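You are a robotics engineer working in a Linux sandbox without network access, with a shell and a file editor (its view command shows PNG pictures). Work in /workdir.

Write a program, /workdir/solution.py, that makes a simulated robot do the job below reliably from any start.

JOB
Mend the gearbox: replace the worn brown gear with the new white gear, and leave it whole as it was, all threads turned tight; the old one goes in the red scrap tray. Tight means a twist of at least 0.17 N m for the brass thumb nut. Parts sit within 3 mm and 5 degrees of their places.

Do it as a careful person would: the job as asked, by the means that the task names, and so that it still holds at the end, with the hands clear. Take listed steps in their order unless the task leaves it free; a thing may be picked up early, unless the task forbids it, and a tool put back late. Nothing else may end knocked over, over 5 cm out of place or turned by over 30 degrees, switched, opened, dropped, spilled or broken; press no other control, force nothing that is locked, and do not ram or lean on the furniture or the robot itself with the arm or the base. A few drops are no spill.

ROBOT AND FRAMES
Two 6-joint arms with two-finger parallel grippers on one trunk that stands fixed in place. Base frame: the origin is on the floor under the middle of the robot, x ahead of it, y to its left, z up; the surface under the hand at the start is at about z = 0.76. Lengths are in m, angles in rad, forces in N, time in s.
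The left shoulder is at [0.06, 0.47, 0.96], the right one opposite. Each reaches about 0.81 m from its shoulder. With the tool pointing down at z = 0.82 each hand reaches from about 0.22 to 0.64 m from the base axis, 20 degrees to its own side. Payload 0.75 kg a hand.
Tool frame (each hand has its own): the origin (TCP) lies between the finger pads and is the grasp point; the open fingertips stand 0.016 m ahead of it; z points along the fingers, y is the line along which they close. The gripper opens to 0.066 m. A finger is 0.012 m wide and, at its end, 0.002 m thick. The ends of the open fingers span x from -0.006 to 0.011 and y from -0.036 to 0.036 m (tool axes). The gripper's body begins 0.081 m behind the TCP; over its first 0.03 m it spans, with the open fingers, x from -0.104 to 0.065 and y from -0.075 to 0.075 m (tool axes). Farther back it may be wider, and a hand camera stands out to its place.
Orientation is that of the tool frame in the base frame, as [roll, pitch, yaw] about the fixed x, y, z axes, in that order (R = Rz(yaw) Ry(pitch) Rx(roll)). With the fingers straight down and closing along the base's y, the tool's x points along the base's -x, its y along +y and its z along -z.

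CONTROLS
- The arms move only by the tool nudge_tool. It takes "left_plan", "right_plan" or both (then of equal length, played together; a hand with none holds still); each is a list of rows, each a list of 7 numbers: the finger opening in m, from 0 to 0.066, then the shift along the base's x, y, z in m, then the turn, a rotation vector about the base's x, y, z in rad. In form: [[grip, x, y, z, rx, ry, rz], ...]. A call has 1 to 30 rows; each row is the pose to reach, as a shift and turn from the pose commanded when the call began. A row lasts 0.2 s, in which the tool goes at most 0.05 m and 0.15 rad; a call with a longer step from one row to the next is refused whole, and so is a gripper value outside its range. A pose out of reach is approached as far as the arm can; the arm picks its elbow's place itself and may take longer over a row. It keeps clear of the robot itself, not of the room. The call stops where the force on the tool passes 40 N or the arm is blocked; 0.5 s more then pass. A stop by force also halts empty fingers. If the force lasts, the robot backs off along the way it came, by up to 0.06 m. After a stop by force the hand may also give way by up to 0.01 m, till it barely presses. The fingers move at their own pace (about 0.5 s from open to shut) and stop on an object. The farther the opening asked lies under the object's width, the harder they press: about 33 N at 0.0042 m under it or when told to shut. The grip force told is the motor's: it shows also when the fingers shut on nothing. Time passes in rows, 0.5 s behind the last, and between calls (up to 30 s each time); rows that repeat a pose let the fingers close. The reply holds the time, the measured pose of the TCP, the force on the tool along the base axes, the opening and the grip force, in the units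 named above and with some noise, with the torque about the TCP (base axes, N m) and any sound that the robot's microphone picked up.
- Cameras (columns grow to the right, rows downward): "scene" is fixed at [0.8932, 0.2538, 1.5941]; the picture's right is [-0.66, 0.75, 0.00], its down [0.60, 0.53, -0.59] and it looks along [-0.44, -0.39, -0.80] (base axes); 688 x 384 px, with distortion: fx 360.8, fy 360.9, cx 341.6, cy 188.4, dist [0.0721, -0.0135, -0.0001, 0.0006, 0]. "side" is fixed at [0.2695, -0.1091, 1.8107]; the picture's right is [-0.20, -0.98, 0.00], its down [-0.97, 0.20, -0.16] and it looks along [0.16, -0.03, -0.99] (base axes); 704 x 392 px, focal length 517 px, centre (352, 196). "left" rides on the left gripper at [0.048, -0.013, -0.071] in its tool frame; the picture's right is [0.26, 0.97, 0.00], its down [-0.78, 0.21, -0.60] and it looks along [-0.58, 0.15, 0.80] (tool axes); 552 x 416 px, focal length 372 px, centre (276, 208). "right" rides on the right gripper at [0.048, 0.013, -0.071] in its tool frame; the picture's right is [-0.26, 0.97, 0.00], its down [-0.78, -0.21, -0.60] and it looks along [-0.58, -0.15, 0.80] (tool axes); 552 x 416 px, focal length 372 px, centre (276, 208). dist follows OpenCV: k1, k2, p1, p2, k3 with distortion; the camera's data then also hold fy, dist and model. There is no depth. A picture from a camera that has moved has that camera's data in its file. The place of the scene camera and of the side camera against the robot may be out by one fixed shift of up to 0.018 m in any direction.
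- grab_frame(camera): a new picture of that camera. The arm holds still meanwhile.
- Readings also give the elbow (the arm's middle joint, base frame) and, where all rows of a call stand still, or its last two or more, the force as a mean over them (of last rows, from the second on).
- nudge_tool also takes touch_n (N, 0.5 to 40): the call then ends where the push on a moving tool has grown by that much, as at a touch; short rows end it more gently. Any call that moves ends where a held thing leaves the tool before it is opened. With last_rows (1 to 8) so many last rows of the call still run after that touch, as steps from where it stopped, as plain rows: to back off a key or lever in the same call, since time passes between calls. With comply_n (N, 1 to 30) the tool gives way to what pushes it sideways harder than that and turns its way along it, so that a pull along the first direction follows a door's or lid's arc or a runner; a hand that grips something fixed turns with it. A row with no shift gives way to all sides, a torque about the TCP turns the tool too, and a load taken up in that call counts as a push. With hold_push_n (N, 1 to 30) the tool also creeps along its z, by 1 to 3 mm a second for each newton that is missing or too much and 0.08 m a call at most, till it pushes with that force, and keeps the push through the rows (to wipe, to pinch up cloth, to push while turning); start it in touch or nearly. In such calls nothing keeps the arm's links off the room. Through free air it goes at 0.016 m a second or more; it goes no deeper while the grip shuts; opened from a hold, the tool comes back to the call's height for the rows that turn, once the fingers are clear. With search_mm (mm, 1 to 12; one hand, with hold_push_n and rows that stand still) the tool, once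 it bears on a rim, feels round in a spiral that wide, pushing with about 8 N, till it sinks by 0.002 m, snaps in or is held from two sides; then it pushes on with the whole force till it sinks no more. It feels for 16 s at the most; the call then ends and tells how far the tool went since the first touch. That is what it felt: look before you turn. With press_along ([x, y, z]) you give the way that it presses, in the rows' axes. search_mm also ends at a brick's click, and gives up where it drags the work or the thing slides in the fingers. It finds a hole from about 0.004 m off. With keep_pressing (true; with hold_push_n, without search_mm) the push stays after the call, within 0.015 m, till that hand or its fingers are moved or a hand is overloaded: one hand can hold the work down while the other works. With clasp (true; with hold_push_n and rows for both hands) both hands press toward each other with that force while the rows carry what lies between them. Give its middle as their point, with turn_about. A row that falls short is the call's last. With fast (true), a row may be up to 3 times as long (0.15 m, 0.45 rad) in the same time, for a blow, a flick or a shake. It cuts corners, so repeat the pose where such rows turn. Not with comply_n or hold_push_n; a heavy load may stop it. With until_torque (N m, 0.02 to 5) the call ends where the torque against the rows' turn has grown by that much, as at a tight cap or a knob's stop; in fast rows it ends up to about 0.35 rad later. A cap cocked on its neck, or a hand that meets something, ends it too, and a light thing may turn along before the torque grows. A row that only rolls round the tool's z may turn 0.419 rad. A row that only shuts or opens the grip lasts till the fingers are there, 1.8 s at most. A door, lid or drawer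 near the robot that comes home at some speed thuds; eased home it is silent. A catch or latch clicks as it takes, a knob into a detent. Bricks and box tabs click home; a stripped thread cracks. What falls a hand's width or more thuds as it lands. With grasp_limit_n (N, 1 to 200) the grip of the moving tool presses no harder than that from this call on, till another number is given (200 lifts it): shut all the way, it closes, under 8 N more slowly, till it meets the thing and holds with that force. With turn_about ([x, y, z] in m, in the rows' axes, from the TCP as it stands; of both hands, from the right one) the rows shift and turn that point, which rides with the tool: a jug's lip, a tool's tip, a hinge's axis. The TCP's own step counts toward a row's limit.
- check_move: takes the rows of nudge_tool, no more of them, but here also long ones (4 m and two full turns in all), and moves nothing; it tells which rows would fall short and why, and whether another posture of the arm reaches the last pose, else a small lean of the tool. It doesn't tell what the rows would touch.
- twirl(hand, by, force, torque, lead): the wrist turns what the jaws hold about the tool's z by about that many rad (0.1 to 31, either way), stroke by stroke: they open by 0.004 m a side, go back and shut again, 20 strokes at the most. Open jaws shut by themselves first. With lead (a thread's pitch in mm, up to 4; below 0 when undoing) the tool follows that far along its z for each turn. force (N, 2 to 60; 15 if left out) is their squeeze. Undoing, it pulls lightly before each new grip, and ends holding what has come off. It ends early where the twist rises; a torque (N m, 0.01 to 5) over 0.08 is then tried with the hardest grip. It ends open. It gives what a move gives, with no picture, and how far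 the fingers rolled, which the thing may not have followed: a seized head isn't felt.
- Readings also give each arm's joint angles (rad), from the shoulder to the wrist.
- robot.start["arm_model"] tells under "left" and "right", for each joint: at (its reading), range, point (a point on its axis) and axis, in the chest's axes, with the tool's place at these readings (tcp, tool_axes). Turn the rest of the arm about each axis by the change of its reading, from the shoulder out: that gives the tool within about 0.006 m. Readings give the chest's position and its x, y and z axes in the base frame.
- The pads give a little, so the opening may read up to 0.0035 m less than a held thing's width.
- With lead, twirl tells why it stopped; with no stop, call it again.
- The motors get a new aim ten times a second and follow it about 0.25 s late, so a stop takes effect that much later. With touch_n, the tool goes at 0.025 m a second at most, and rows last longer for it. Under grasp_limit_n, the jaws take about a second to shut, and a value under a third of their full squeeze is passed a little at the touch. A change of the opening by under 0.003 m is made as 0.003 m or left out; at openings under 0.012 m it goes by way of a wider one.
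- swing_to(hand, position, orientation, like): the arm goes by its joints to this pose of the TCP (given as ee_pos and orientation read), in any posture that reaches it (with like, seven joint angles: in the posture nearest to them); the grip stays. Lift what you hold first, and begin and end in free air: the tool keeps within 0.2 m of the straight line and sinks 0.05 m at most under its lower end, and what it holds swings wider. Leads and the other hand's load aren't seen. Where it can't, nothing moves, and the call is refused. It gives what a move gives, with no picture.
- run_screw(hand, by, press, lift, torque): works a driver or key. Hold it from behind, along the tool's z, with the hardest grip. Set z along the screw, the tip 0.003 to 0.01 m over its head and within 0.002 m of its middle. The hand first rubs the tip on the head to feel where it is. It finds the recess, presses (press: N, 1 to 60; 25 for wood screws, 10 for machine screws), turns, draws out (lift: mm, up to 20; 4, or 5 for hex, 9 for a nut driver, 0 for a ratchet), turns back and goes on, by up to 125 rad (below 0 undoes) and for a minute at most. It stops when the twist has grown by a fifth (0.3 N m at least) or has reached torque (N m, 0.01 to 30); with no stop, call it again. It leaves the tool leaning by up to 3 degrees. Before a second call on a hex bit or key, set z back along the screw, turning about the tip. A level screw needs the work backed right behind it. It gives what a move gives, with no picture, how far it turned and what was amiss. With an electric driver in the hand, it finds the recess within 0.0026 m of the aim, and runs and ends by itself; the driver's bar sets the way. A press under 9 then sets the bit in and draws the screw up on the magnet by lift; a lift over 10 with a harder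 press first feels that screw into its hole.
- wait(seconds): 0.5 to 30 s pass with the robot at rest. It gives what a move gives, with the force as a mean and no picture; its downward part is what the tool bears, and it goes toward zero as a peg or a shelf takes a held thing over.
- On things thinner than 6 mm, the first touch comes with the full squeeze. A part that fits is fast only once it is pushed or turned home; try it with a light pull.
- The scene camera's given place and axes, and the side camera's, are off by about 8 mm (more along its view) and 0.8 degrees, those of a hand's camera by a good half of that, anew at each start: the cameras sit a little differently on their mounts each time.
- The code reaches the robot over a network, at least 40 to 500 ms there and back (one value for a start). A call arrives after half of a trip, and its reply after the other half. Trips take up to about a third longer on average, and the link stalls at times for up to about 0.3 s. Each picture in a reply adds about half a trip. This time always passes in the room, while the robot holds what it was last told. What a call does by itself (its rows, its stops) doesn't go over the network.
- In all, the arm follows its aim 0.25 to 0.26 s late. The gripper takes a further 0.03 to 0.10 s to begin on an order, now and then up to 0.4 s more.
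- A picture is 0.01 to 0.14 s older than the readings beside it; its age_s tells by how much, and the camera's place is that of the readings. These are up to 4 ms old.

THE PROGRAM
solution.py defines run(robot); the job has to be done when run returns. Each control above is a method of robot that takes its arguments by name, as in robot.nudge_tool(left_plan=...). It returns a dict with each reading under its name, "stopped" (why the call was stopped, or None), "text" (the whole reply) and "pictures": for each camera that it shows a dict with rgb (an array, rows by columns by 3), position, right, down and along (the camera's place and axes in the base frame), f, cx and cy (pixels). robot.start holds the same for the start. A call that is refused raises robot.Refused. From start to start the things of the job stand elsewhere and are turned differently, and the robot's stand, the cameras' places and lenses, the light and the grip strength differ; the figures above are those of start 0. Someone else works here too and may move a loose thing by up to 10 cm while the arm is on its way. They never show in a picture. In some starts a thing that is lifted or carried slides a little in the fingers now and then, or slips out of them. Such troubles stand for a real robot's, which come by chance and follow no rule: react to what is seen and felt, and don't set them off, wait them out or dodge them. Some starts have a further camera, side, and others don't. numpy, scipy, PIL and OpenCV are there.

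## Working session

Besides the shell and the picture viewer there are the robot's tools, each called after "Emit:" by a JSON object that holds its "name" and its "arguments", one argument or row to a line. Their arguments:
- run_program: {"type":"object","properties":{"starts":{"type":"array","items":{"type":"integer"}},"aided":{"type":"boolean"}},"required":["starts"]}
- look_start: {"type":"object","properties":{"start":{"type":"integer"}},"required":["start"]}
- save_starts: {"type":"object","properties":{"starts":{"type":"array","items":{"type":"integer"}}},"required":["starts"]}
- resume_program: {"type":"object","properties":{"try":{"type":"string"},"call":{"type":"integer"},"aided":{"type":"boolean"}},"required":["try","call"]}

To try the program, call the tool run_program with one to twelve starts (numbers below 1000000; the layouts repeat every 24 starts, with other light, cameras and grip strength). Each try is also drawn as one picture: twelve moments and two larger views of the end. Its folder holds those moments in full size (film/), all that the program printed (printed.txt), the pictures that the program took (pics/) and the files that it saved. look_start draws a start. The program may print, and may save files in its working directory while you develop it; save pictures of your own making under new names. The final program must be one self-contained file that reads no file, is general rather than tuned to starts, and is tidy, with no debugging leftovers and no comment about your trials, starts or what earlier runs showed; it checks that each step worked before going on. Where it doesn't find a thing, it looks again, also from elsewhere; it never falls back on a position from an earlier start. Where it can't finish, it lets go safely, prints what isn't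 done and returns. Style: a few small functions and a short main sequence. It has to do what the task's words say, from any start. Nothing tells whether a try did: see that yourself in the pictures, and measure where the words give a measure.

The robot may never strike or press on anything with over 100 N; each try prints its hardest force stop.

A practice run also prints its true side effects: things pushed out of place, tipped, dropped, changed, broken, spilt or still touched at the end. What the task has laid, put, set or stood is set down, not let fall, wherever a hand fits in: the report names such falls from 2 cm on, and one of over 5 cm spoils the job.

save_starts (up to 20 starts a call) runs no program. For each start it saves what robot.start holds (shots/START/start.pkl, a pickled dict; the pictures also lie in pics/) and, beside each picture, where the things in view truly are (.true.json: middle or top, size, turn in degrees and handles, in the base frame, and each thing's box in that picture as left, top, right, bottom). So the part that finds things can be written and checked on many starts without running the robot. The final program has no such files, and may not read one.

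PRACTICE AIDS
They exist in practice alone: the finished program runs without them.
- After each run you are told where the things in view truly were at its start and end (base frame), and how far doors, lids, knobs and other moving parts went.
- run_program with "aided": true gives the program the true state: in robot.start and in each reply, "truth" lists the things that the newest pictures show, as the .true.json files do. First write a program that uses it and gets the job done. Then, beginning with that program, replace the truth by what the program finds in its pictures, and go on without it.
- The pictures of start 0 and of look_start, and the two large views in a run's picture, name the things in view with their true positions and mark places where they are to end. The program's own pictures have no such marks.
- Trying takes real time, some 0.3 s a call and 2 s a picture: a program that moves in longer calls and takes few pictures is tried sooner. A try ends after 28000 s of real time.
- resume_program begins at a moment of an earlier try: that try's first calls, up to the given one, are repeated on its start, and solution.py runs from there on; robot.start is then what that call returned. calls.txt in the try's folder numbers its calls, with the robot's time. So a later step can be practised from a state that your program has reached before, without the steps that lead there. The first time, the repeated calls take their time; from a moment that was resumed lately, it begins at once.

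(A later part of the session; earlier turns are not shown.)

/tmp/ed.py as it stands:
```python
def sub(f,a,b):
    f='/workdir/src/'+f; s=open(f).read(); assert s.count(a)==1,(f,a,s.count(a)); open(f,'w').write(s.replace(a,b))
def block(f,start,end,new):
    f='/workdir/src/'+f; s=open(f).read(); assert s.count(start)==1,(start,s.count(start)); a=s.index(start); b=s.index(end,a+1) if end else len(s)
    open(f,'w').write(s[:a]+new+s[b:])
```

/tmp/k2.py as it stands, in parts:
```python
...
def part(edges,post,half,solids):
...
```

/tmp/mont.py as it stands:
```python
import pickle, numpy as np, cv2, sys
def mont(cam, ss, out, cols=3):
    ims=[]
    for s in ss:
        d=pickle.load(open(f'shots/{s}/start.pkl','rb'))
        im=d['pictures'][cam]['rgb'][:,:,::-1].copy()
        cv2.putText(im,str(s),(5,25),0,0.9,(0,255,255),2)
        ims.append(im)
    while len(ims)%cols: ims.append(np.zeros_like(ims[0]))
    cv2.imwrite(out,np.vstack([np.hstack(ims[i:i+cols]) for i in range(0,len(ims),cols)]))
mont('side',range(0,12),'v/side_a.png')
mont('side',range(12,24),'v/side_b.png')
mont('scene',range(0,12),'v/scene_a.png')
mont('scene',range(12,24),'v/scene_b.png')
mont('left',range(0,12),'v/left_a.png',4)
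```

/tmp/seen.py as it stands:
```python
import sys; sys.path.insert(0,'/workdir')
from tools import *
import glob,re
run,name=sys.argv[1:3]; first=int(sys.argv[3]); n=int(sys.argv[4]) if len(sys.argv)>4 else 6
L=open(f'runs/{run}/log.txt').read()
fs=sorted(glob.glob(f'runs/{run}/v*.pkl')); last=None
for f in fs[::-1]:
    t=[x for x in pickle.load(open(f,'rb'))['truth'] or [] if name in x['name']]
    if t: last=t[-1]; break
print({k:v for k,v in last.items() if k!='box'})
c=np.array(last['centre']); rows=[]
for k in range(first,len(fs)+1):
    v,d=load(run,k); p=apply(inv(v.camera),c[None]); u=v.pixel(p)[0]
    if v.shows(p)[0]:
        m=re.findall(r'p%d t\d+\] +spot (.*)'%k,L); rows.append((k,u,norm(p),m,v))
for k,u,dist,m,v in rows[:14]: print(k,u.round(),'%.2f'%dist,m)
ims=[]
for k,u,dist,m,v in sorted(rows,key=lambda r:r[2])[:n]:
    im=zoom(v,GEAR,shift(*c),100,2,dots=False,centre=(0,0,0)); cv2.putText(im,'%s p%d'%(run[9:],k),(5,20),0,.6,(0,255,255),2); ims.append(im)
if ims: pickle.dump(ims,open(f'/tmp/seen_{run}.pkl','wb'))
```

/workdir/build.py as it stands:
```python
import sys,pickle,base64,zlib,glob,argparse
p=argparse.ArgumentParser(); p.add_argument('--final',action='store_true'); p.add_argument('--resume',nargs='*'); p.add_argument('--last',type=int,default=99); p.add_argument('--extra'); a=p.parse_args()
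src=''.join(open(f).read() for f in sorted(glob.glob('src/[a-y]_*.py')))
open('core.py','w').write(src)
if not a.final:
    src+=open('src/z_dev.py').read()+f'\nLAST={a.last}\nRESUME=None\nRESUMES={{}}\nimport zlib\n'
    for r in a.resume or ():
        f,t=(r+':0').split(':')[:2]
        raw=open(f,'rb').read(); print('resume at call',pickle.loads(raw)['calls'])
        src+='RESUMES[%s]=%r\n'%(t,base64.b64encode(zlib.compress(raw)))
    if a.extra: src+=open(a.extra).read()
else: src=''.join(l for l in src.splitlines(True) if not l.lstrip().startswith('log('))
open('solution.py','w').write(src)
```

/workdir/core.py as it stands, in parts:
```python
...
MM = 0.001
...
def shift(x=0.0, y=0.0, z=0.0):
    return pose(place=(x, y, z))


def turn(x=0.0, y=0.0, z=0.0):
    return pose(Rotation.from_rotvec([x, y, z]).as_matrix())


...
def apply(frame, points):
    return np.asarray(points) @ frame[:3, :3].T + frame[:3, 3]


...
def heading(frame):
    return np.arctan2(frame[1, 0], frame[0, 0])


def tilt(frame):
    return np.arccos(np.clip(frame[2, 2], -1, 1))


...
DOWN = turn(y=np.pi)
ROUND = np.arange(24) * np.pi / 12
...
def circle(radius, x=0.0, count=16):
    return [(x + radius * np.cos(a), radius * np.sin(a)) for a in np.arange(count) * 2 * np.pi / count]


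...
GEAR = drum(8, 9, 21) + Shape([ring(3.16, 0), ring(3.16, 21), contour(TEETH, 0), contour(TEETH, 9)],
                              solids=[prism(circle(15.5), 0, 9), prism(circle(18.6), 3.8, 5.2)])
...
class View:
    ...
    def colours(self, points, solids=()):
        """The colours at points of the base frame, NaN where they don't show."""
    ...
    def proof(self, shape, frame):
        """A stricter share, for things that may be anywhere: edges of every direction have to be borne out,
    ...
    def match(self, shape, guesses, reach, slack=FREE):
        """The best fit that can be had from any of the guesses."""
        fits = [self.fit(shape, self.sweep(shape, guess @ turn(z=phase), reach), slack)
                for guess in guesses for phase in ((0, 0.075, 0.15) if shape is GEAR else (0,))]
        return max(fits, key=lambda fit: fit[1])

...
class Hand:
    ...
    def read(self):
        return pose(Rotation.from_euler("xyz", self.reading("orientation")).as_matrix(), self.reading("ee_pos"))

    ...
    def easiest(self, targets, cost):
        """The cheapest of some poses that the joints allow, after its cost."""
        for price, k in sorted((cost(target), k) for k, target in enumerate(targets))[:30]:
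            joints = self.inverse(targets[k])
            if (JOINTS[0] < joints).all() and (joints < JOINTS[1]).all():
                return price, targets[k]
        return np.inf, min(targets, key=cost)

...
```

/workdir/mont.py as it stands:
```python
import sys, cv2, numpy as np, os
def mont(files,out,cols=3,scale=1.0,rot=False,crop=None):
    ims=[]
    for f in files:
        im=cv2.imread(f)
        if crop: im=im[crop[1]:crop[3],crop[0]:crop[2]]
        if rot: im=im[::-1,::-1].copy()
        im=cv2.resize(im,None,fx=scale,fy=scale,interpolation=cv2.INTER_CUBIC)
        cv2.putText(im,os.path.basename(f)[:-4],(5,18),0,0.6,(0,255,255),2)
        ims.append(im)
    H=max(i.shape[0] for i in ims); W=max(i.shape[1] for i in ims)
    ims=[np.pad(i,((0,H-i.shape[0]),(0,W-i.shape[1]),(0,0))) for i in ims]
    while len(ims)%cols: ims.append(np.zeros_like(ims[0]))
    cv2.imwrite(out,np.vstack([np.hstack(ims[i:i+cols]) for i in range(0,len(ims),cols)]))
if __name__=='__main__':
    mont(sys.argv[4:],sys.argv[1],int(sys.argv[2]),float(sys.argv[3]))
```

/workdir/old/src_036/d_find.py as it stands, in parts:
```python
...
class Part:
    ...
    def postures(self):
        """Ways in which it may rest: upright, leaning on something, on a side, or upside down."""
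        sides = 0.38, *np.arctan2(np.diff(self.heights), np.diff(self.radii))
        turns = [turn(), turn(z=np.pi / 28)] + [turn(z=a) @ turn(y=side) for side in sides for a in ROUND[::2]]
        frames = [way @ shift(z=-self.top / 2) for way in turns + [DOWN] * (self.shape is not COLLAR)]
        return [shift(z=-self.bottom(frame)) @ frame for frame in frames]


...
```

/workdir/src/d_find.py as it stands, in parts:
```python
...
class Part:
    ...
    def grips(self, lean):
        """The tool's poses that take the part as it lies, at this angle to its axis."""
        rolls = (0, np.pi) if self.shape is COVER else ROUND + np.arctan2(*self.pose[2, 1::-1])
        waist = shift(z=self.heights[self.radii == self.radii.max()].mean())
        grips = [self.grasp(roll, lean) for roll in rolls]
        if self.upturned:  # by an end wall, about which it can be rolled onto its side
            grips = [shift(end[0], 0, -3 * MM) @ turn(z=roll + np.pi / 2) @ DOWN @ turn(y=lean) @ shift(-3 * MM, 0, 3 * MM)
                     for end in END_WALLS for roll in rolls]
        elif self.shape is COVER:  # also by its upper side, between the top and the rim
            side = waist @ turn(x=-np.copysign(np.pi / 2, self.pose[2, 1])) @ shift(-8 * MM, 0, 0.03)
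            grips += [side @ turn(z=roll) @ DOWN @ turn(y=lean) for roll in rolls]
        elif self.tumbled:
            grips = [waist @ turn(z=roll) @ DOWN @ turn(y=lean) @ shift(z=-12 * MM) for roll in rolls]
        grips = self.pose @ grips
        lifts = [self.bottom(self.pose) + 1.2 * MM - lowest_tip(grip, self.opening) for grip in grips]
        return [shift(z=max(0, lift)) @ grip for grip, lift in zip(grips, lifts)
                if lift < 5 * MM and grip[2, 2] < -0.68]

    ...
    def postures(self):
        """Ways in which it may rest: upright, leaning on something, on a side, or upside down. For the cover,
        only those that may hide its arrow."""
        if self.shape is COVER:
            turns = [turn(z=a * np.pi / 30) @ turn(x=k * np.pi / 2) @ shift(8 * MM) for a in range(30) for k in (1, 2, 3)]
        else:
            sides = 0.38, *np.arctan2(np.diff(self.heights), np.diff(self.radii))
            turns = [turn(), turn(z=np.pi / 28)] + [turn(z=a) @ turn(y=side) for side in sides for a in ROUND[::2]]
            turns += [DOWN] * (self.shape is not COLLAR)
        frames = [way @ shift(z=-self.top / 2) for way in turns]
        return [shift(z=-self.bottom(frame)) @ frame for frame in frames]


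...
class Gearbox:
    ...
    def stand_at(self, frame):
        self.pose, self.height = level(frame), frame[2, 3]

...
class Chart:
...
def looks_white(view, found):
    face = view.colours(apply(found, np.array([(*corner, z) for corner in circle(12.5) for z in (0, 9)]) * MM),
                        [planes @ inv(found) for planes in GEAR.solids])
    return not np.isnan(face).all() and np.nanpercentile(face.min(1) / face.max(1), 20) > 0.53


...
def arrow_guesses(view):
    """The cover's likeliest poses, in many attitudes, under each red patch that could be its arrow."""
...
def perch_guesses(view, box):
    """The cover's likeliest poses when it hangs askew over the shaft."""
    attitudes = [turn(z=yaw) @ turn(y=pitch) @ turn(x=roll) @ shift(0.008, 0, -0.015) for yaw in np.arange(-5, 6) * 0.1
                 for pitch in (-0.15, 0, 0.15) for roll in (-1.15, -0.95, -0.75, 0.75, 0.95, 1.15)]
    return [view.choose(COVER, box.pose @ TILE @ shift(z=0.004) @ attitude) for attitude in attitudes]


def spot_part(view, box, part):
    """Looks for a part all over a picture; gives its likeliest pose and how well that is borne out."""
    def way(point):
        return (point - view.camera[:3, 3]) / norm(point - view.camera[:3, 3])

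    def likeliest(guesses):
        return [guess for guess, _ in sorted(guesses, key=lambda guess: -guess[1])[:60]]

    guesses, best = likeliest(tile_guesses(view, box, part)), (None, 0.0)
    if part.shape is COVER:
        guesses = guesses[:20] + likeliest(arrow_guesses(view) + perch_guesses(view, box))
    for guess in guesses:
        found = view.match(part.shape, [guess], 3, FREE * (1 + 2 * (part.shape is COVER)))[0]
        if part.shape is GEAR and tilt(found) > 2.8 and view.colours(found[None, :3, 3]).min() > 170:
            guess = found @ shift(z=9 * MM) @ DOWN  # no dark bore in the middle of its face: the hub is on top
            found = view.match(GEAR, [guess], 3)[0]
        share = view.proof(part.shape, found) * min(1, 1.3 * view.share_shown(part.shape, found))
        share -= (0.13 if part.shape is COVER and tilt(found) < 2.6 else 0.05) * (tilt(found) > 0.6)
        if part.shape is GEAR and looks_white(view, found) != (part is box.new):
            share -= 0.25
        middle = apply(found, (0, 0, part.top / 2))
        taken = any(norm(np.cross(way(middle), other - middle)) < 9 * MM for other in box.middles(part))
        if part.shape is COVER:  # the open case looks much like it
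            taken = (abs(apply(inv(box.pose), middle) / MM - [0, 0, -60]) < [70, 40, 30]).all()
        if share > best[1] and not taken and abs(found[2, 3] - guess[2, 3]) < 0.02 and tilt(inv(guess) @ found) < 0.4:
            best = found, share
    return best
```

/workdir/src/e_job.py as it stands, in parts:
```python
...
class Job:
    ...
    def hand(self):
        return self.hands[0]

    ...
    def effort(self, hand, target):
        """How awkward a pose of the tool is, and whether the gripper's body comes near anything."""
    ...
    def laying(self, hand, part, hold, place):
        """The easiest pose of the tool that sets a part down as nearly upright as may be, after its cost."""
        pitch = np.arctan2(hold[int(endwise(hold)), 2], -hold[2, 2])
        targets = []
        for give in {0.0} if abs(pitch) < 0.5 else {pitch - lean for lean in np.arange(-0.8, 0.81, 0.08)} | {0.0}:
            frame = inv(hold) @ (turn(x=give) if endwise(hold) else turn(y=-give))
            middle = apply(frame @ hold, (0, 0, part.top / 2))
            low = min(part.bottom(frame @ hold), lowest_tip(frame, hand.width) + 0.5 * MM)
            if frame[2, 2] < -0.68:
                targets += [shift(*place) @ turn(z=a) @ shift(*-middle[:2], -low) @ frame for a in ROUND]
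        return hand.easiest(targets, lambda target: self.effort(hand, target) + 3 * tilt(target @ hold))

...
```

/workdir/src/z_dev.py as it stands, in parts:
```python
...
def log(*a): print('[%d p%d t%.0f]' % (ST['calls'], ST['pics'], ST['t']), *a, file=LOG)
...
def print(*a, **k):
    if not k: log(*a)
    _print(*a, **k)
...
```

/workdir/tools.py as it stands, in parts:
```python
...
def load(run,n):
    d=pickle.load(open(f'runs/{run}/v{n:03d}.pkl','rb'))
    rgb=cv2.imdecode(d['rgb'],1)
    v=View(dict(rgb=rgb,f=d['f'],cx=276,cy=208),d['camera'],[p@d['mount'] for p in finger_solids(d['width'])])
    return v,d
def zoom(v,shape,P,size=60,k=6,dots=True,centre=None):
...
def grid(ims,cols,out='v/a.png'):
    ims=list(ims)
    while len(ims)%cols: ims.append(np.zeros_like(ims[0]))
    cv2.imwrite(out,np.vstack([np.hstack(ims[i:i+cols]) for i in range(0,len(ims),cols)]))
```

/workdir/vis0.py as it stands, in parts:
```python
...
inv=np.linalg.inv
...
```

Emit:
{"name": "resume_program", "arguments": {
  "try": "036_start74",
  "call": 365,
  "aided": true
}}

```text
start 74: the program ran to its end; ended at 1156 s after 137 calls; force stops 0; side effects: none; picture: runs/039_start74/film.png
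truly, at the start (base frame, m): motor on its service plate middle [0.488, -0.214, 0.818], turned -102.0 degrees; new white gear middle [0.37, 0.162, 0.779], turned 35.0 degrees; gearbox cover middle [0.487, -0.147, 0.831], turned -102.0 degrees; brass thumb nut middle [0.496, -0.102, 0.855], turned -102.0 degrees; brass thumb nut middle [0.477, -0.192, 0.855], turned -102.0 degrees; pull knob middle [0.485, -0.155, 0.877], turned -102.0 degrees; red scrap tray top [0.324, -0.223, 0.764], turned -98.0 degrees; service board middle [0.408, 0.227, 0.768], turned -84.0 degrees; red scrap tray middle [0.324, -0.223, 0.774], turned -98.0 degrees
truly, at the end (base frame, m): motor on its service plate middle [0.488, -0.214, 0.818], turned -102.0 degrees; new white gear middle [0.484, -0.155, 0.818], turned 47.0 degrees; clutch collar middle [0.484, -0.155, 0.835], turned -102.0 degrees; gearbox cover middle [0.486, -0.147, 0.831], turned -102.0 degrees; brass thumb nut middle [0.51, -0.471, 0.769], turned 101.0 degrees; brass thumb nut middle [0.344, -0.103, 0.769], turned 162.0 degrees; pull knob middle [0.415, -0.516, 0.773], turned -166.0 degrees; worn brown gear middle [0.325, -0.221, 0.774], turned -144.0 degrees; red scrap tray top [0.324, -0.223, 0.764], turned -98.0 degrees; red scrap tray middle [0.324, -0.223, 0.774], turned -98.0 degrees; red motor lead middle [0.755, -0.297, 0.832]; leaflet middle [0.717, 0.079, 0.893], turned -94.0 degrees; upper loop-side guard clip middle [0.783, -0.173, 1.06], turned to 80.0 degrees (shut 0.0, open 80.0); taped splice middle [0.714, -0.407, 0.765], turned -90.0 degrees; fan head middle [0.82, -0.304, 0.861], turned to 0.1 degrees (shut 0.0, open 35.0); test block lid middle [0.572, 0.45, 0.79], turned to -0.0 degrees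 (shut 0.0, open 100.0)
truly, parts that move: test block lid turns from 0 (shut) to 100 (open) degrees: -0 at the start, -0 to -0 on the way, -0 at the end; upper loop-side guard clip turns from 0 (shut) to 80 (open) degrees: 80 at the start, 80 to 80 on the way, 80 at the end; fan head turns from 0 (shut) to 35 (open) degrees: 0.1 at the start, 0.1 to 0.1 on the way, 0.1 at the end
Setback: the cover is not where it was
DONE real 623
```

```bash
cd /workdir; for r in 038_start75 039_start74; do echo == $r; grep -n "FOUND\|PLAN\|Setback\|grip \|hold \|send\|spot cover\|STOP\|SOUND" runs/$r/log.txt | cut -c1-200 | head -70; done
```

```text
== 038_start75
4:[362 p2 t700] Setback: the cover is not where it was
5:[363 p2 t702]     grip r W [ 344.1 -447.5  849.7] z[ 7.5 -1.6] F[1.3 0.2 4.4] w66.0 ff 0.0
11:[370 p5 t716]       spot cover 0.06 at [ 554.9 -545.2  787.5] tilt 175.7
12:[372 p6 t726]       spot cover 0.14 at [ 565.4 -469.9  791.3] tilt 85.4
13:[374 p7 t736]       spot cover 0.03 at [ 475.  -267.   795.1] tilt 90.1
14:[376 p8 t747]       spot cover 0.08 at [ 457.9 -176.   797.8] tilt 178.0
15:[378 p9 t758]       spot cover 0.08 at [ 227.6 -585.1  781. ] tilt 89.7
16:[380 p10 t769]       spot cover 0.04 at [ 456.6 -518.3  787. ] tilt 177.2
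17:[382 p11 t778]       spot cover 0.16 at [ 563.1 -484.8  792.2] tilt 176.6
18:[385 p12 t792]       spot cover 0.13 at [336.4 -74.2 801.3] tilt 177.4
19:[387 p13 t803]       spot cover 0.05 at [592.2 231.7 796.4] tilt 171.6
20:[389 p14 t815]       spot cover 0.21 at [433.3 -62.5 839.2] tilt 66.1
21:[393 p16 t841]       spot cover 0.37 at [688.1 102.9 787.8] tilt 86.0
22:[396 p17 t857]       spot cover 0.69 at [ 397.2 -125.4  786.4] tilt 179.3
23:[398 p18 t868]       spot cover 0.51 at [ 395.3 -127.4  790.1] tilt 178.6
24:[398 p18 t868]    FOUND cover [ 395.34 -127.35  790.14] tilt 179 G [ 65.28 -79.53 -52.82]
25:[398 p18 t868]   spot cover [ 350. -449.  760.]
26:[398 p18 t868]   spot cover [329.  61. 760.]
27:[398 p18 t868]    PLAN 6.57 right tilt 179 30.79597666119196 [ 47.42  25.8  117.61 -61.44  20.77 100.73]
34:[406 p21 t894]     grip r W [ 408.4 -187.6  789.2] z[29.9  3.2] F[-2.3 -2.5  3.8] w1.6 ff 32.6
36:[407 p22 t894]     hold [ 4.85 64.22 -0.08] tilt [29.77 -0.1 ]
39:[411 p23 t906]     hold [ 5.15 64.63 -0.96] tilt [29.8  -0.15]
41:[413 p23 t911]     send {'hold_push_n': 1, 'press_along': [0, 0, -1]} r W [ 347.9 -515.2  791.1] z[-33.1   9.4] F[0.2 1.5 3.1] w1.6 M[-0.15 -0.11 -0.03] q6 0.05
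42:[414 p23 t912]     grip r W [ 347.7 -515.3  791. ] z[-33.1   9.5] F[ 1.2 -0.3  2.5] w65.7 ff 0.1
45:[418 p25 t919]       spot cover 0.82 at [ 337.1 -451.1  787.2] tilt 179.8
46:[420 p26 t929]       spot cover 0.82 at [ 337.1 -451.2  786.7] tilt 179.7
47:[420 p26 t929]    FOUND cover [ 337.06 -451.18  786.71] tilt 180 G [ 380.98 -172.24  -56.26]
48:[420 p26 t929]   spot cover [ 350. -449.  760.]
49:[420 p26 t929]   spot cover [329.  61. 760.]
50:[420 p26 t929]    PLAN 6.24 right tilt 180 30.844794778867907 [ -7.41  28.92 112.75  -4.49  67.2    1.25]
57:[428 p29 t952]     grip r W [ 332.3 -515.1  785.6] z[-29.9   1.2] F[ 2.5 -0.2  3.2] w1.6 ff 32.6
59:[429 p30 t952]     hold [-1.25 63.73  0.66] tilt [-29.89   0.05]
62:[433 p31 t965]     hold [-1.5  63.61  2.06] tilt [-29.88   0.09]
64:[435 p31 t970]     send {'hold_push_n': 1, 'press_along': [0, 0, -1]} r W [ 382.5 -504.9  790.8] z[26.6 26.9] F[ 0.7 -0.4  4.4] w1.6 M[-0.09  0.1   0.  ] q6 -2.58
65:[436 p31 t971]     grip r W [ 382.3 -505.2  790.1] z[26.6 26.9] F[-0.1 -1.2  3.1] w66.0 ff 0.1
68:[441 p33 t985]       spot cover 0.69 at [ 323.7 -471.4  785.3] tilt 90.1
69:[443 p34 t994]       spot cover 0.66 at [ 323.4 -471.4  785.1] tilt 89.8
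70:[443 p34 t994]    FOUND cover [ 323.39 -471.38  785.1 ] tilt 90 G [ 399.59 -188.    -57.86]
71:[443 p34 t994]   spot cover [ 350. -449.  760.]
72:[443 p34 t994]   spot cover [329.  61. 760.]
73:[443 p34 t994]    PLAN 2.84 right tilt 90 0.2708756091237597 [  0.31   6.91 134.48  -1.03  36.72  53.27]
78:[449 p36 t1013]     grip r W [ 338.4 -467.   815.2] z[1.9 1.6] F[-1.   1.2  3.5] w27.8 ff 33.4
80:[450 p37 t1013]     hold [  7.76 -15.    29.31] tilt [ 0.  57.3]
83:[453 p38 t1020]     hold [  7.76 -15.    29.31] tilt [ 0.  57.3]
85:[455 p38 t1026]     send {'hold_push_n': 1, 'press_along': [0, 0, -1]} r W [ 357.1 -469.9  809.5] z[ 0.5 41.5] F[0.  1.1 4.5] w27.8 M[ 0.11 -0.22 -0.09] q6 -1.05
86:[456 p38 t1027]     grip r W [ 356.9 -471.2  808.3] z[ 0.4 41.3] F[ 1.4 -0.4  2.7] w65.8 ff 0.3
90:[461 p40 t1035]       spot cover 0.46 at [ 366.2 -468.3  787.1] tilt 179.5
91:[463 p41 t1045]       spot cover 0.74 at [ 366.1 -467.8  757.2] tilt 0.4
92:[463 p41 t1045]    FOUND cover [ 366.08 -467.79  757.17] tilt 0 G [ 400.61 -145.17  -85.8 ]
98:[472 p44 t1070]     grip r W [ 368.7 -467.5  787.7] z[-6.7  0. ] F[3.6 2.7 4.4] w55.3 ff 33.3
100:[473 p45 t1070]     hold [ 1.6  -0.08 30.67] tilt [-6.75 -0.06]
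103:[477 p46 t1081]     hold [ 1.66 -0.12 30.59] tilt [-6.76  0.19]
106:[479 p47 t1084]     hold [ 1.64 -0.16 30.61] tilt [-6.7   0.31]
109:[481 p48 t1087]     hold [ 1.63 -0.19 30.62] tilt [-6.67  0.38]
113:[485 p48 t1095]     grip r G [ 8.5 -0.7 -3. ] z[-7.6 -0.5] F[0.2 0.4 3.1] w66.0 ff 0.0
== 039_start74
4:[333 p2 t715] Setback: the cover is not where it was
5:[334 p2 t717]     grip r W [ 434.9 -557.2  845.5] z[ 0.6 -0.9] F[ 2.4 -1.   2.7] w66.0 ff 0.1
11:[341 p5 t731]       spot cover 0.18 at [ 567.7 -656.5  799. ] tilt 172.6
12:[343 p6 t741]       spot cover 0.19 at [ 593.8 -716.8  787.2] tilt 90.1
13:[345 p7 t751]       spot cover 0.00 at [ 690.2 -347.2  801.7] tilt 173.4
14:[347 p8 t761]       spot cover 0.05 at [ 384.4 -348.6  794.5] tilt 174.6
15:[349 p9 t772]       spot cover 0.02 at [ 503.3 -533.7  788.4] tilt 171.8
16:[351 p10 t782]       spot cover 0.13 at [ 572.9 -648.8  792.6] tilt 177.4
17:[353 p11 t790]       spot cover 0.17 at [ 601.5 -732.6  776.5] tilt 91.0
18:[356 p12 t804]       spot cover 0.09 at [427.  119.3 794.4] tilt 89.3
19:[358 p13 t812]       spot cover 0.11 at [633.6 153.9 790.5] tilt 91.5
20:[360 p14 t821]       spot cover 0.03 at [605.7 260.5 806. ] tilt 175.0
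21:[363 p15 t835]       spot cover 0.25 at [679.6  23.  801.7] tilt 96.8
22:[369 p17 t864]       spot cover 0.10 at [ 326.  -135.4  842.6] tilt 22.9
23:[371 p18 t875]       spot cover 0.31 at [ 492.9 -138.9  840.6] tilt 177.4
24:[374 p19 t891]       spot cover 0.27 at [642.8 247.8 786.6] tilt 89.2
25:[376 p20 t901]       spot cover 0.17 at [335.4 331.7 799. ] tilt 87.4
26:[378 p21 t911]       spot cover 0.23 at [387.7 343.1 798.7] tilt 86.3
27:[381 p22 t923]       spot cover 0.31 at [ 492.8 -141.2  853.1] tilt 91.9
28:[383 p23 t935]       spot cover 0.27 at [ 283.5 -270.8  792.5] tilt 93.0
29:[385 p24 t945]       spot cover 0.42 at [ 388.2 -349.7  783.7] tilt 174.5
30:[387 p25 t955]       spot cover 0.59 at [ 382.4 -349.6  795. ] tilt 173.2
31:[387 p25 t955]    FOUND cover [ 382.45 -349.62  795.03] tilt 173 G [220.91 -66.91 -48.31]
32:[387 p25 t955]   spot cover [ 434. -563.  760.]
33:[387 p25 t955]   spot cover [365.  -2. 760.]
34:[387 p25 t955]    PLAN 6.20 right tilt 173 41.36701212831163 [ 46.17  22.2  133.93 -53.17  54.91 158.87]
39:[394 p27 t980]     grip r W [ 325.4 -372.9  791.9] z[ 17.  -33.7] F[1.9 2.8 3.2] w1.6 ff 33.1
41:[395 p28 t980]     hold [ 3.05 64.86  1.72] tilt [38.67  0.02]
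44:[399 p29 t993]     hold [ 3.29 65.57  1.26] tilt [38.53  0.12]
46:[401 p29 t998]     send {'hold_push_n': 1, 'press_along': [0, 0, -1]} r W [ 417.1 -626.4  793.7] z[-29.8  17.4] F[-0.6  0.8  3.4] w1.6 M[-0.12 -0.05 -0.07] q6 0.07
47:[402 p29 t1000]     grip r W [ 416.6 -627.5  793. ] z[-29.7  17.3] F[ 2.7 -0.5  1.4] w66.0 ff 0.1
50:[406 p31 t1006]       spot cover 0.58 at [ 453.6 -573.   786.1] tilt 90.3
51:[408 p32 t1015]       spot cover 0.52 at [ 453.8 -573.1  786.1] tilt 90.0
52:[408 p32 t1015]    FOUND cover [ 453.79 -573.1   786.11] tilt 90 G [425.89  47.19 -57.23]
53:[408 p32 t1015]   spot cover [ 434. -563.  760.]
54:[408 p32 t1015]   spot cover [365.  -2. 760.]
55:[408 p32 t1015]    PLAN 2.92 right tilt 90 0.4452708732005727 [-15.46  21.76 109.98  -0.11  50.42 -78.16]
62:[416 p35 t1039]     grip r W [ 437.5 -574.9  816.7] z[-1.   1.1] F[-3.4  1.   4. ] w28.2 ff 32.6
64:[417 p36 t1039]     hold [ -7.97 -15.    30.38] tilt [ 0.  57.3]
67:[420 p37 t1046]     hold [ -7.97 -15.    30.38] tilt [ 0.  57.3]
69:[422 p37 t1052]     send {'hold_push_n': 1, 'press_along': [0, 0, -1]} r W [ 421.1 -581.2  811. ] z[10.8 40.1] F[-3.7  2.9  2. ] w28.2 M[0.04 0.01 0.02] q6 -0.88
70:[423 p37 t1053]     grip r W [ 421.7 -582.   810.1] z[11.  39.9] F[-2.9  3.7  1.7] w66.0 ff 0.2
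74:[428 p39 t1062]       spot cover 0.24 at [ 408.6 -577.8  783.8] tilt 93.5
75:[430 p40 t1073]       spot cover 0.19 at [ 583.4 -736.6  775.2] tilt 92.5
76:[432 p41 t1083]       spot cover 0.43 at [ 413.2 -580.9  756.8] tilt 1.0
77:[434 p42 t1094]       spot cover 0.64 at [ 414.  -579.5  758.7] tilt 0.9
78:[434 p42 t1094]    FOUND cover [ 413.98 -579.54  758.66] tilt 1 G [440.07   9.45 -84.68]
86:[444 p46 t1120]     grip r W [ 414.5 -580.6  787.3] z[-0.2 -0. ] F[-4.4  1.5  3.4] w55.2 ff 33.1
88:[445 p47 t1120]     hold [-0.   -0.03 29.65] tilt [ 0.14 -0.1 ]
91:[448 p48 t1127]     hold [ 0.07 -0.05 29.58] tilt [ 0.14 -0.1 ]
94:[450 p49 t1130]     hold [ 0.1   0.02 29.63] tilt [ 0.04 -0.23]
97:[452 p50 t1133]     hold [ 0.11  0.03 29.64] tilt [-0.03 -0.29]
100:[454 p51 t1136]     hold [ 0.14  0.05 29.62] tilt [-0.02 -0.33]
103:[456 p52 t1138]     hold [ 0.12  0.05 29.6 ] tilt [ 0.02 -0.34]
106:[458 p53 t1142]     hold [ 0.11  0.08 29.6 ] tilt [ 0.01 -0.38]
109:[460 p54 t1144]     hold [ 0.14  0.07 29.62] tilt [-0.03 -0.37]
113:[464 p54 t1152]     grip r G [ 7.4 -1.5 -2. ] z[-1.4  0.3] F[1.9 1.7 3.6] w66.0 ff 0.1
```

```bash
cd /workdir; python mont.py v/a.png 3 0.62 runs/038_start75/o018.jpg runs/038_start75/o022.jpg runs/038_start75/o023.jpg runs/038_start75/o040.jpg runs/039_start74/o031.jpg runs/039_start74/o039.jpg runs/039_start74/o041.jpg runs/039_start74/o018.jpg runs/039_start74/o022.jpg
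```

```text
(no output)
```

View /workdir/v/a.png

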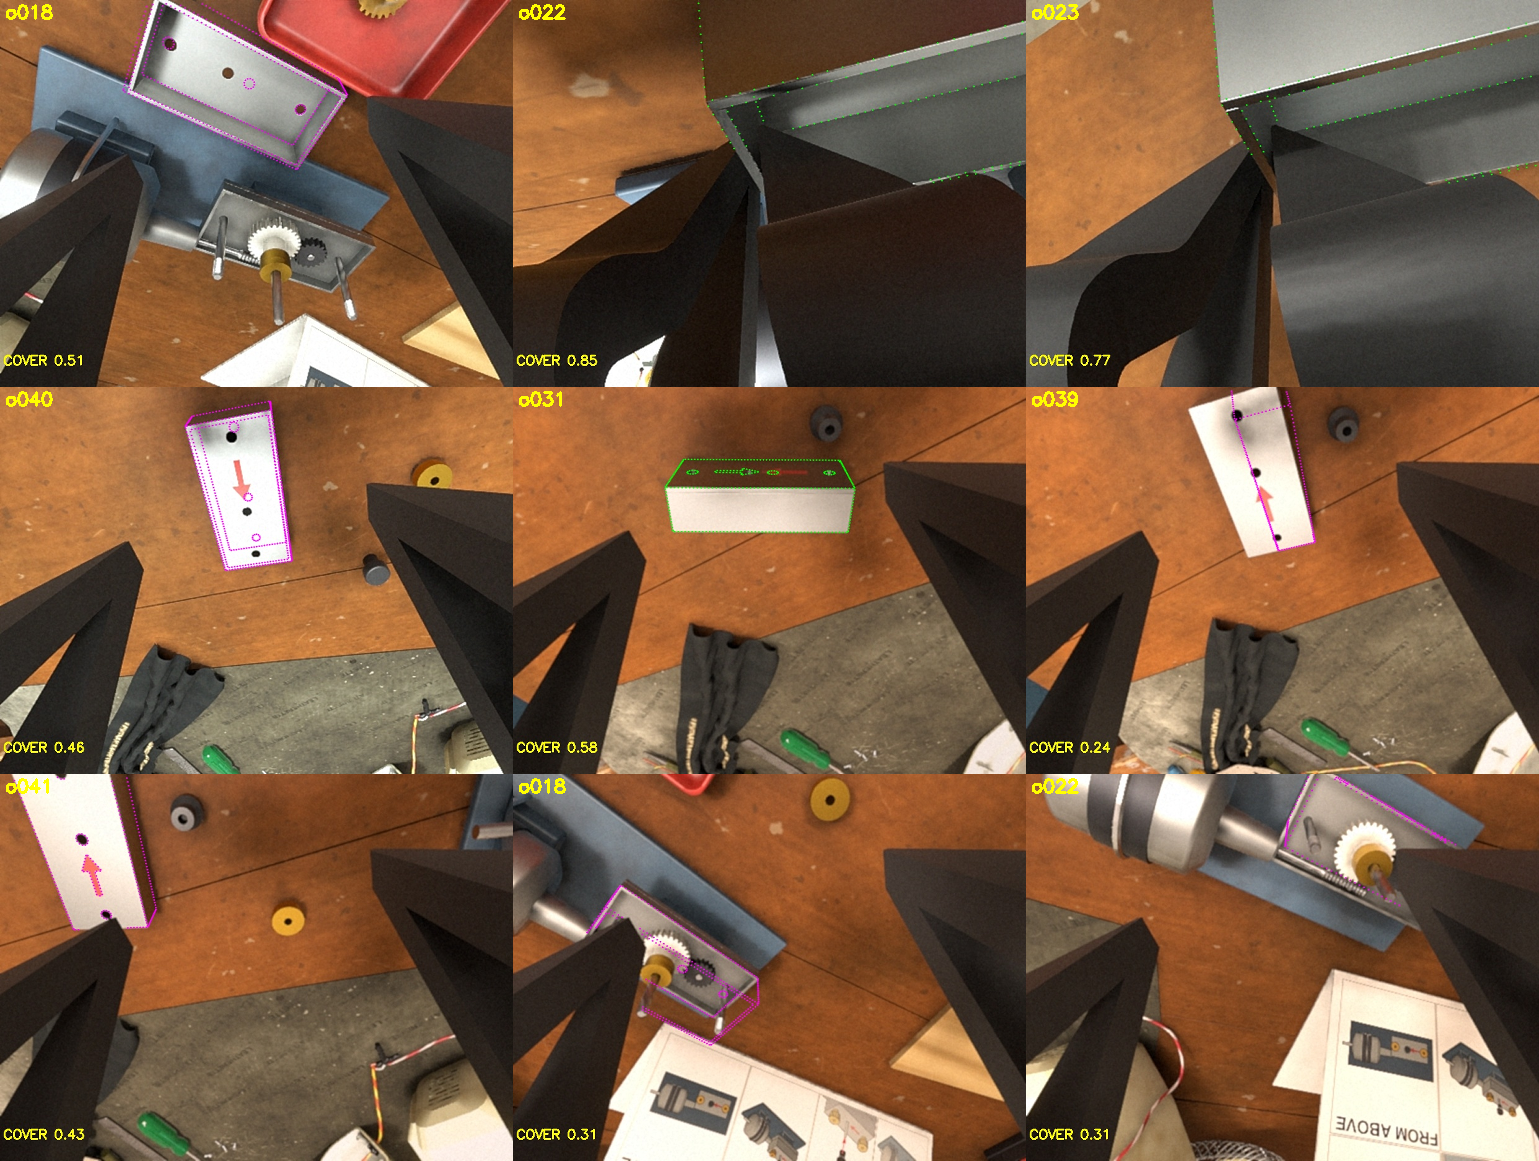

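```bash
cd /workdir; cat > /tmp/e4.py <<'EOF'
import sys; sys.path.insert(0,'/tmp')
from ed import *
sub('d_find.py','''or upside down. For the cover,
        only those that may hide its arrow."""''','''or upside down."""''')
sub('d_find.py','''            turns = [turn(z=a * np.pi / 30) @ turn(x=k * np.pi / 2) @ shift(8 * MM) for a in range(30) for k in (1, 2, 3)]
''','''            turns = [turn(z=a * np.pi / 30) @ turn(x=side) @ shift(8 * MM) for a in range(30) for side in ROUND[::6]]
''')
sub('d_find.py','''        guesses = guesses[:20] + likeliest(arrow_guesses(view) + perch_guesses(view, box))
''','''        guesses = guesses[:15] + [guess @ shift(-16 * MM) @ turn(z=np.pi) for guess in guesses[:15]]
        guesses += likeliest(arrow_guesses(view) + perch_guesses(view, box))
''')
sub('d_find.py','''            grips = [shift(end[0], 0, -3 * MM) @ turn(z=roll + np.pi / 2) @ DOWN @ turn(y=lean) @ shift(-3 * MM, 0, 3 * MM)
                     for end in END_WALLS for roll in rolls]
''','''            pinch = turn(z=np.pi / 2) @ DOWN @ turn(y=lean) @ shift(-3 * MM, 0, 3 * MM)
            grips = [shift(end[0], 0, -3 * MM) @ turn(z=roll) @ pinch for end in END_WALLS for roll in rolls]
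''')
sub('e_job.py','''        """The easiest pose of the tool that sets a part down as nearly upright as may be, after its cost."""
''','''        """The easiest pose of the tool that sets a part down as nearly upright as may be, after its cost."""
        def cost(target):
            falls_back = part.upturned and tilt(target @ hold) > 1.8
            return self.effort(hand, target) + 3 * tilt(target @ hold) + 4 * falls_back

''')
sub('e_job.py','''        return hand.easiest(targets, lambda target: self.effort(hand, target) + 3 * tilt(target @ hold))''','''        return hand.easiest(targets, cost)''')
EOF
python /tmp/e4.py; python build.py; cat > /tmp/u4.py <<'EOF'
import sys,time,glob,re; sys.path.insert(0,'/workdir')
from tools import *
from multiprocessing import Pool
cv2.setNumThreads(1)
def work(a):
    run,k,old=a
    v,d=load(run,k); box=Gearbox(); box.stand_at(d['box'])
    for p,f in zip(box.parts,d['fitted']): p.fitted=f
    t=[x for x in d['truth'] or [] if 'cover' in x['name']]
    t0=time.time(); P,s=spot_part(v,box,box.cover)
    if P is None: return '%s %d none'%(run,k)
    m=apply(P,(-.008,0,.015))
    return '%s %d old[%s] new %.2f tilt %3.0f yaw %4.0f G%s %.0fs '%(run,k,old,s,np.degrees(tilt(P)),np.degrees(heading(P)),np.round(apply(inv(box.pose),m)*1000),time.time()-t0)+('true tilt %s yaw %s err %.0f'%(t[0].get('tilt'),t[0].get('yaw'),norm(m-t[0]['centre'])*1000) if t else 'not in view')
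jobs=[]
for r in sorted(glob.glob('runs/03[89]_*')):
    L=re.findall(r'p(\d+) t\d+\] +spot cover (\S+) at .* tilt (\S+)',open(r+'/log.txt').read())
    jobs+=[(r[5:],int(k),s+' '+t) for k,s,t in L if float(s)>0.18]
with Pool(2) as p:
    for l in p.imap(work,jobs): print(l,flush=True)
EOF
OMP_NUM_THREADS=1 OPENBLAS_NUM_THREADS=1 timeout 570 python /tmp/u4.py; python /tmp/seen.py 036_start72 "white gear" 95 8; python - <<'EOF'
import pickle
from tools import *
grid(pickle.load(open('/tmp/seen_036_start72.pkl','rb')),4)
EOF
```

```text
038_start75 14 old[0.21 66.1] new 0.21 tilt  66 yaw  -78 G[ -3. -22.   4.] 14s true tilt 180 yaw -85.0 err 115
038_start75 16 old[0.37 86.0] new 0.39 tilt  86 yaw  -97 G[-128.  220.  -55.] 11s true tilt 180 yaw -85.0 err 352
038_start75 17 old[0.69 179.3] new 0.74 tilt 179 yaw  -85 G[ 72. -77. -71.] 12s true tilt 180 yaw -85.0 err 12
038_start75 18 old[0.51 178.6] new 0.74 tilt 179 yaw  -85 G[ 71. -79. -71.] 10s true tilt 180 yaw -85.0 err 13
038_start75 25 old[0.82 179.8] new 0.85 tilt 180 yaw  -92 G[ 389. -173.  -71.] 12s true tilt 180 yaw -93.0 err 10
038_start75 26 old[0.82 179.7] new 0.86 tilt 180 yaw  -92 G[ 389. -173.  -71.] 7s true tilt 180 yaw -93.0 err 10
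038_start75 33 old[0.69 90.1] new 0.69 tilt  90 yaw  131 G[ 398. -171.  -58.] 9s true tilt 90 yaw -50.0 err 10
038_start75 34 old[0.66 89.8] new 0.66 tilt  90 yaw  131 G[ 398. -171.  -58.] 8s true tilt 90 yaw -50.0 err 10
038_start75 40 old[0.46 179.5] new 0.76 tilt   1 yaw   -2 G[ 400. -153.  -71.] 11s true tilt 0 yaw -3.0 err 10
038_start75 41 old[0.74 0.4] new 0.74 tilt   0 yaw   -2 G[ 400. -153.  -71.] 9s true tilt 0 yaw -3.0 err 10
039_start74 6 old[0.19 90.1] new 0.19 tilt  90 yaw  -39 G[556. 213. -57.] 10s true tilt 174 yaw -159.0 err 440
039_start74 15 old[0.25 96.8] new 0.28 tilt  99 yaw -169 G[-191.  156.  -54.] 13s true tilt 174 yaw -159.0 err 477
039_start74 18 old[0.31 177.4] new 0.19 tilt  95 yaw -103 G[-10.  47. -61.] 13s true tilt 174 yaw -159.0 err 265
039_start74 19 old[0.27 89.2] new 0.25 tilt  88 yaw  -93 G[-411.   86.  -57.] 9s true tilt 174 yaw -159.0 err 656
039_start74 21 old[0.23 86.3] new 0.25 tilt   8 yaw -177 G[-600.  -24.  -76.] 10s true tilt 174 yaw -159.0 err 827
039_start74 22 old[0.31 91.9] new 0.31 tilt  92 yaw   79 G[  3. -15.   9.] 12s true tilt 174 yaw -159.0 err 242
039_start74 23 old[0.27 93.0] new 0.27 tilt  93 yaw  173 G[ 148. -173.  -51.] 11s true tilt 174 yaw -159.0 err 124
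039_start74 24 old[0.42 174.5] new 0.57 tilt 174 yaw -159 G[224. -71. -65.] 14s true tilt 174 yaw -159.0 err 6
039_start74 25 old[0.59 173.2] new 0.59 tilt 173 yaw   21 G[224. -72. -64.] 8s true tilt 174 yaw -159.0 err 5
039_start74 31 old[0.58 90.3] new 0.60 tilt  90 yaw -120 G[429.  30. -57.] 11s true tilt 90 yaw -120.0 err 8
039_start74 32 old[0.52 90.0] new 0.52 tilt  90 yaw -120 G[429.  30. -57.] 8s true tilt 90 yaw -120.0 err 8
039_start74 39 old[0.24 93.5] new 0.67 tilt   3 yaw  165 G[441.  18. -71.] 11s true tilt 0 yaw 165.0 err 9
039_start74 40 old[0.19 92.5] new 0.14 tilt  91 yaw  -44 G[550. 246. -66.] 9s true tilt 0 yaw 165.0 err 258
039_start74 41 old[0.43 1.0] new 0.43 tilt   1 yaw  165 G[442.  17. -72.] 11s true tilt 0 yaw 165.0 err 8
039_start74 42 old[0.64 0.9] new 0.64 tilt   1 yaw  165 G[441.  17. -70.] 7s true tilt 0 yaw 165.0 err 8
{'name': 'new white gear', 'centre': [0.502, -0.434, 0.777], 'size': [0.035, 0.035, 0.021], 'yaw': -135.0, 'tilt': 90, 'foot_top_z': [0.752, 0.802]}
95 [257. 161.] 0.09 []
108 [274. 156.] 0.12 []
109 [250.  78.] 0.13 []
110 [277. 104.] 0.26 ['new gear 0.43 at [ 509.7 -440.   781.2] tilt 91.6']
111 [280.  83.] 0.16 ['new gear 0.30 at [ 511.  -436.7  761.6] tilt 4.8']
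113 [127.  32.] 0.26 ['new gear 0.39 at [ 508.7 -433.9  762.8] tilt 21.4']
114 [164. 162.] 0.30 ['new gear 0.51 at [ 511.9 -437.6  776.5] tilt 88.2']
115 [277.  87.] 0.16 ['new gear 0.28 at [ 510.8 -435.2  767.4] tilt 21.2']
116 [295. 225.] 0.30 ['new gear 0.56 at [ 511.7 -437.8  775.7] tilt 90.8']
117 [272.  92.] 0.15 ['new gear 0.29 at [ 511.2 -433.3  764.2] tilt 20.9']
132 [ 38. 173.] 0.33 ['new gear 0.57 at [ 511.2 -436.5  778.3] tilt 90.8']
133 [268.  87.] 0.16 ['new gear 0.32 at [ 508.2 -433.6  770. ] tilt 21.3']
137 [140.  82.] 0.26 ['new gear 0.40 at [ 511.  -439.   779.4] tilt 92.0']
138 [279.  68.] 0.16 ['new gear 0.28 at [ 511.7 -439.7  777. ] tilt 128.9']
```

View /workdir/v/a.png

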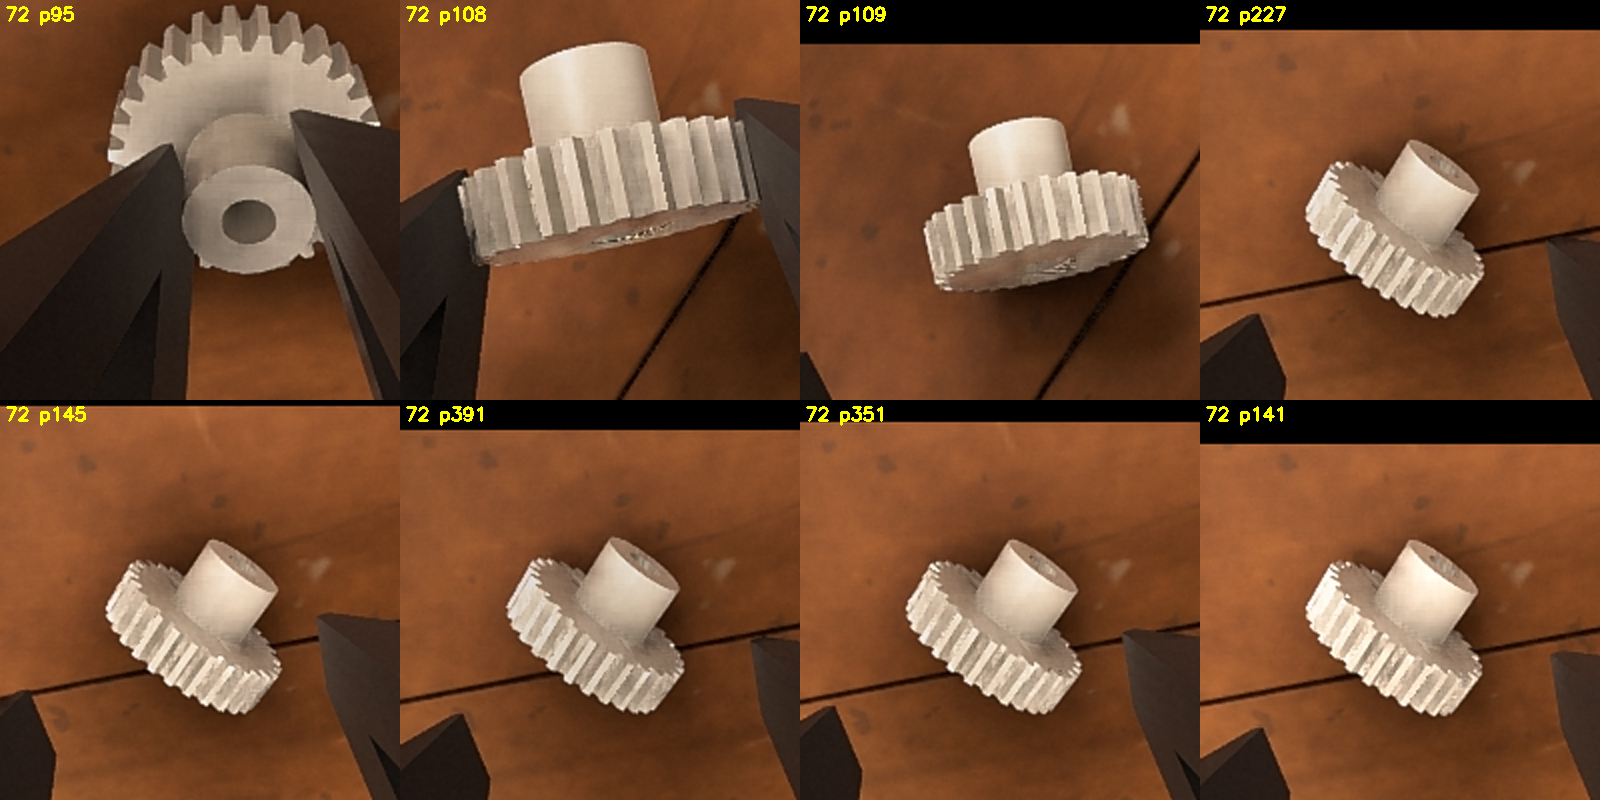

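```bash
cd /workdir; cat > /tmp/u5.py <<'EOF'
import sys,time,glob,re; sys.path.insert(0,'/workdir')
from tools import *
def prep(k):
    v,d=load('036_start72',k); box=Gearbox(); box.stand_at(d['box'])
    for p,f in zip(box.parts,d['fitted']): p.fitted=f
    return v,box
v,box=prep(116); P0,s=spot_part(v,box,box.new); ims=[]
for k in (110,111,114,115,116,117,133,138):
    v,box=prep(k); P,s=v.match(GEAR,[P0],20)
    face = v.colours(apply(P, np.array([(*corner, z) for corner in circle(12.5) for z in (0, 9)]) * MM), [planes @ inv(P) for planes in GEAR.solids])
    print(k,'%.2f %.2f'%(s,v.proof(GEAR,P)),looks_white(v,P),np.degrees(tilt(P)),np.sort(face.min(1)/face.max(1))[:16])
    ims.append(zoom(v,GEAR,P,66,3))
grid(ims,4)
EOF
python /tmp/u5.py
```

```text
110 0.66 0.59 True 90.30989362155186 [0.65 0.67 0.67 0.69 0.69 0.7  0.7  0.71 0.72 0.75 0.75 0.75 0.77  nan  nan  nan]
111 0.73 0.68 True 89.9634428568561 [0.65 0.65 0.66 0.68 0.69 0.7  0.7  0.7  0.71 0.73 0.73 0.74 0.77  nan  nan  nan]
114 0.74 0.64 True 90.89028932198852 [0.66 0.66 0.66 0.67 0.68 0.68 0.69 0.71 0.73 0.74 0.75  nan  nan  nan  nan  nan]
115 0.78 0.71 True 90.05451284069105 [0.66 0.66 0.67 0.7  0.7  0.7  0.7  0.71 0.72 0.74 0.74 0.74 0.76  nan  nan  nan]
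116 0.74 0.67 True 90.75515880068774 [0.61 0.61 0.62 0.62 0.63 0.66 0.67 0.68 0.68 0.7  0.71 0.73 0.76  nan  nan  nan]
117 0.76 0.69 True 89.92132842928677 [0.65 0.65 0.66 0.68 0.7  0.7  0.71 0.71 0.73 0.73 0.73 0.74 0.76  nan  nan  nan]
133 0.70 0.65 True 89.9771821414192 [0.65 0.65 0.66 0.68 0.69 0.69 0.7  0.71 0.71 0.73 0.73 0.74 0.74  nan  nan  nan]
138 0.70 0.68 True 90.02866578228868 [0.63 0.63 0.64 0.67 0.67 0.68 0.69 0.69 0.7  0.7  0.73 0.74 0.75  nan  nan  nan]
```

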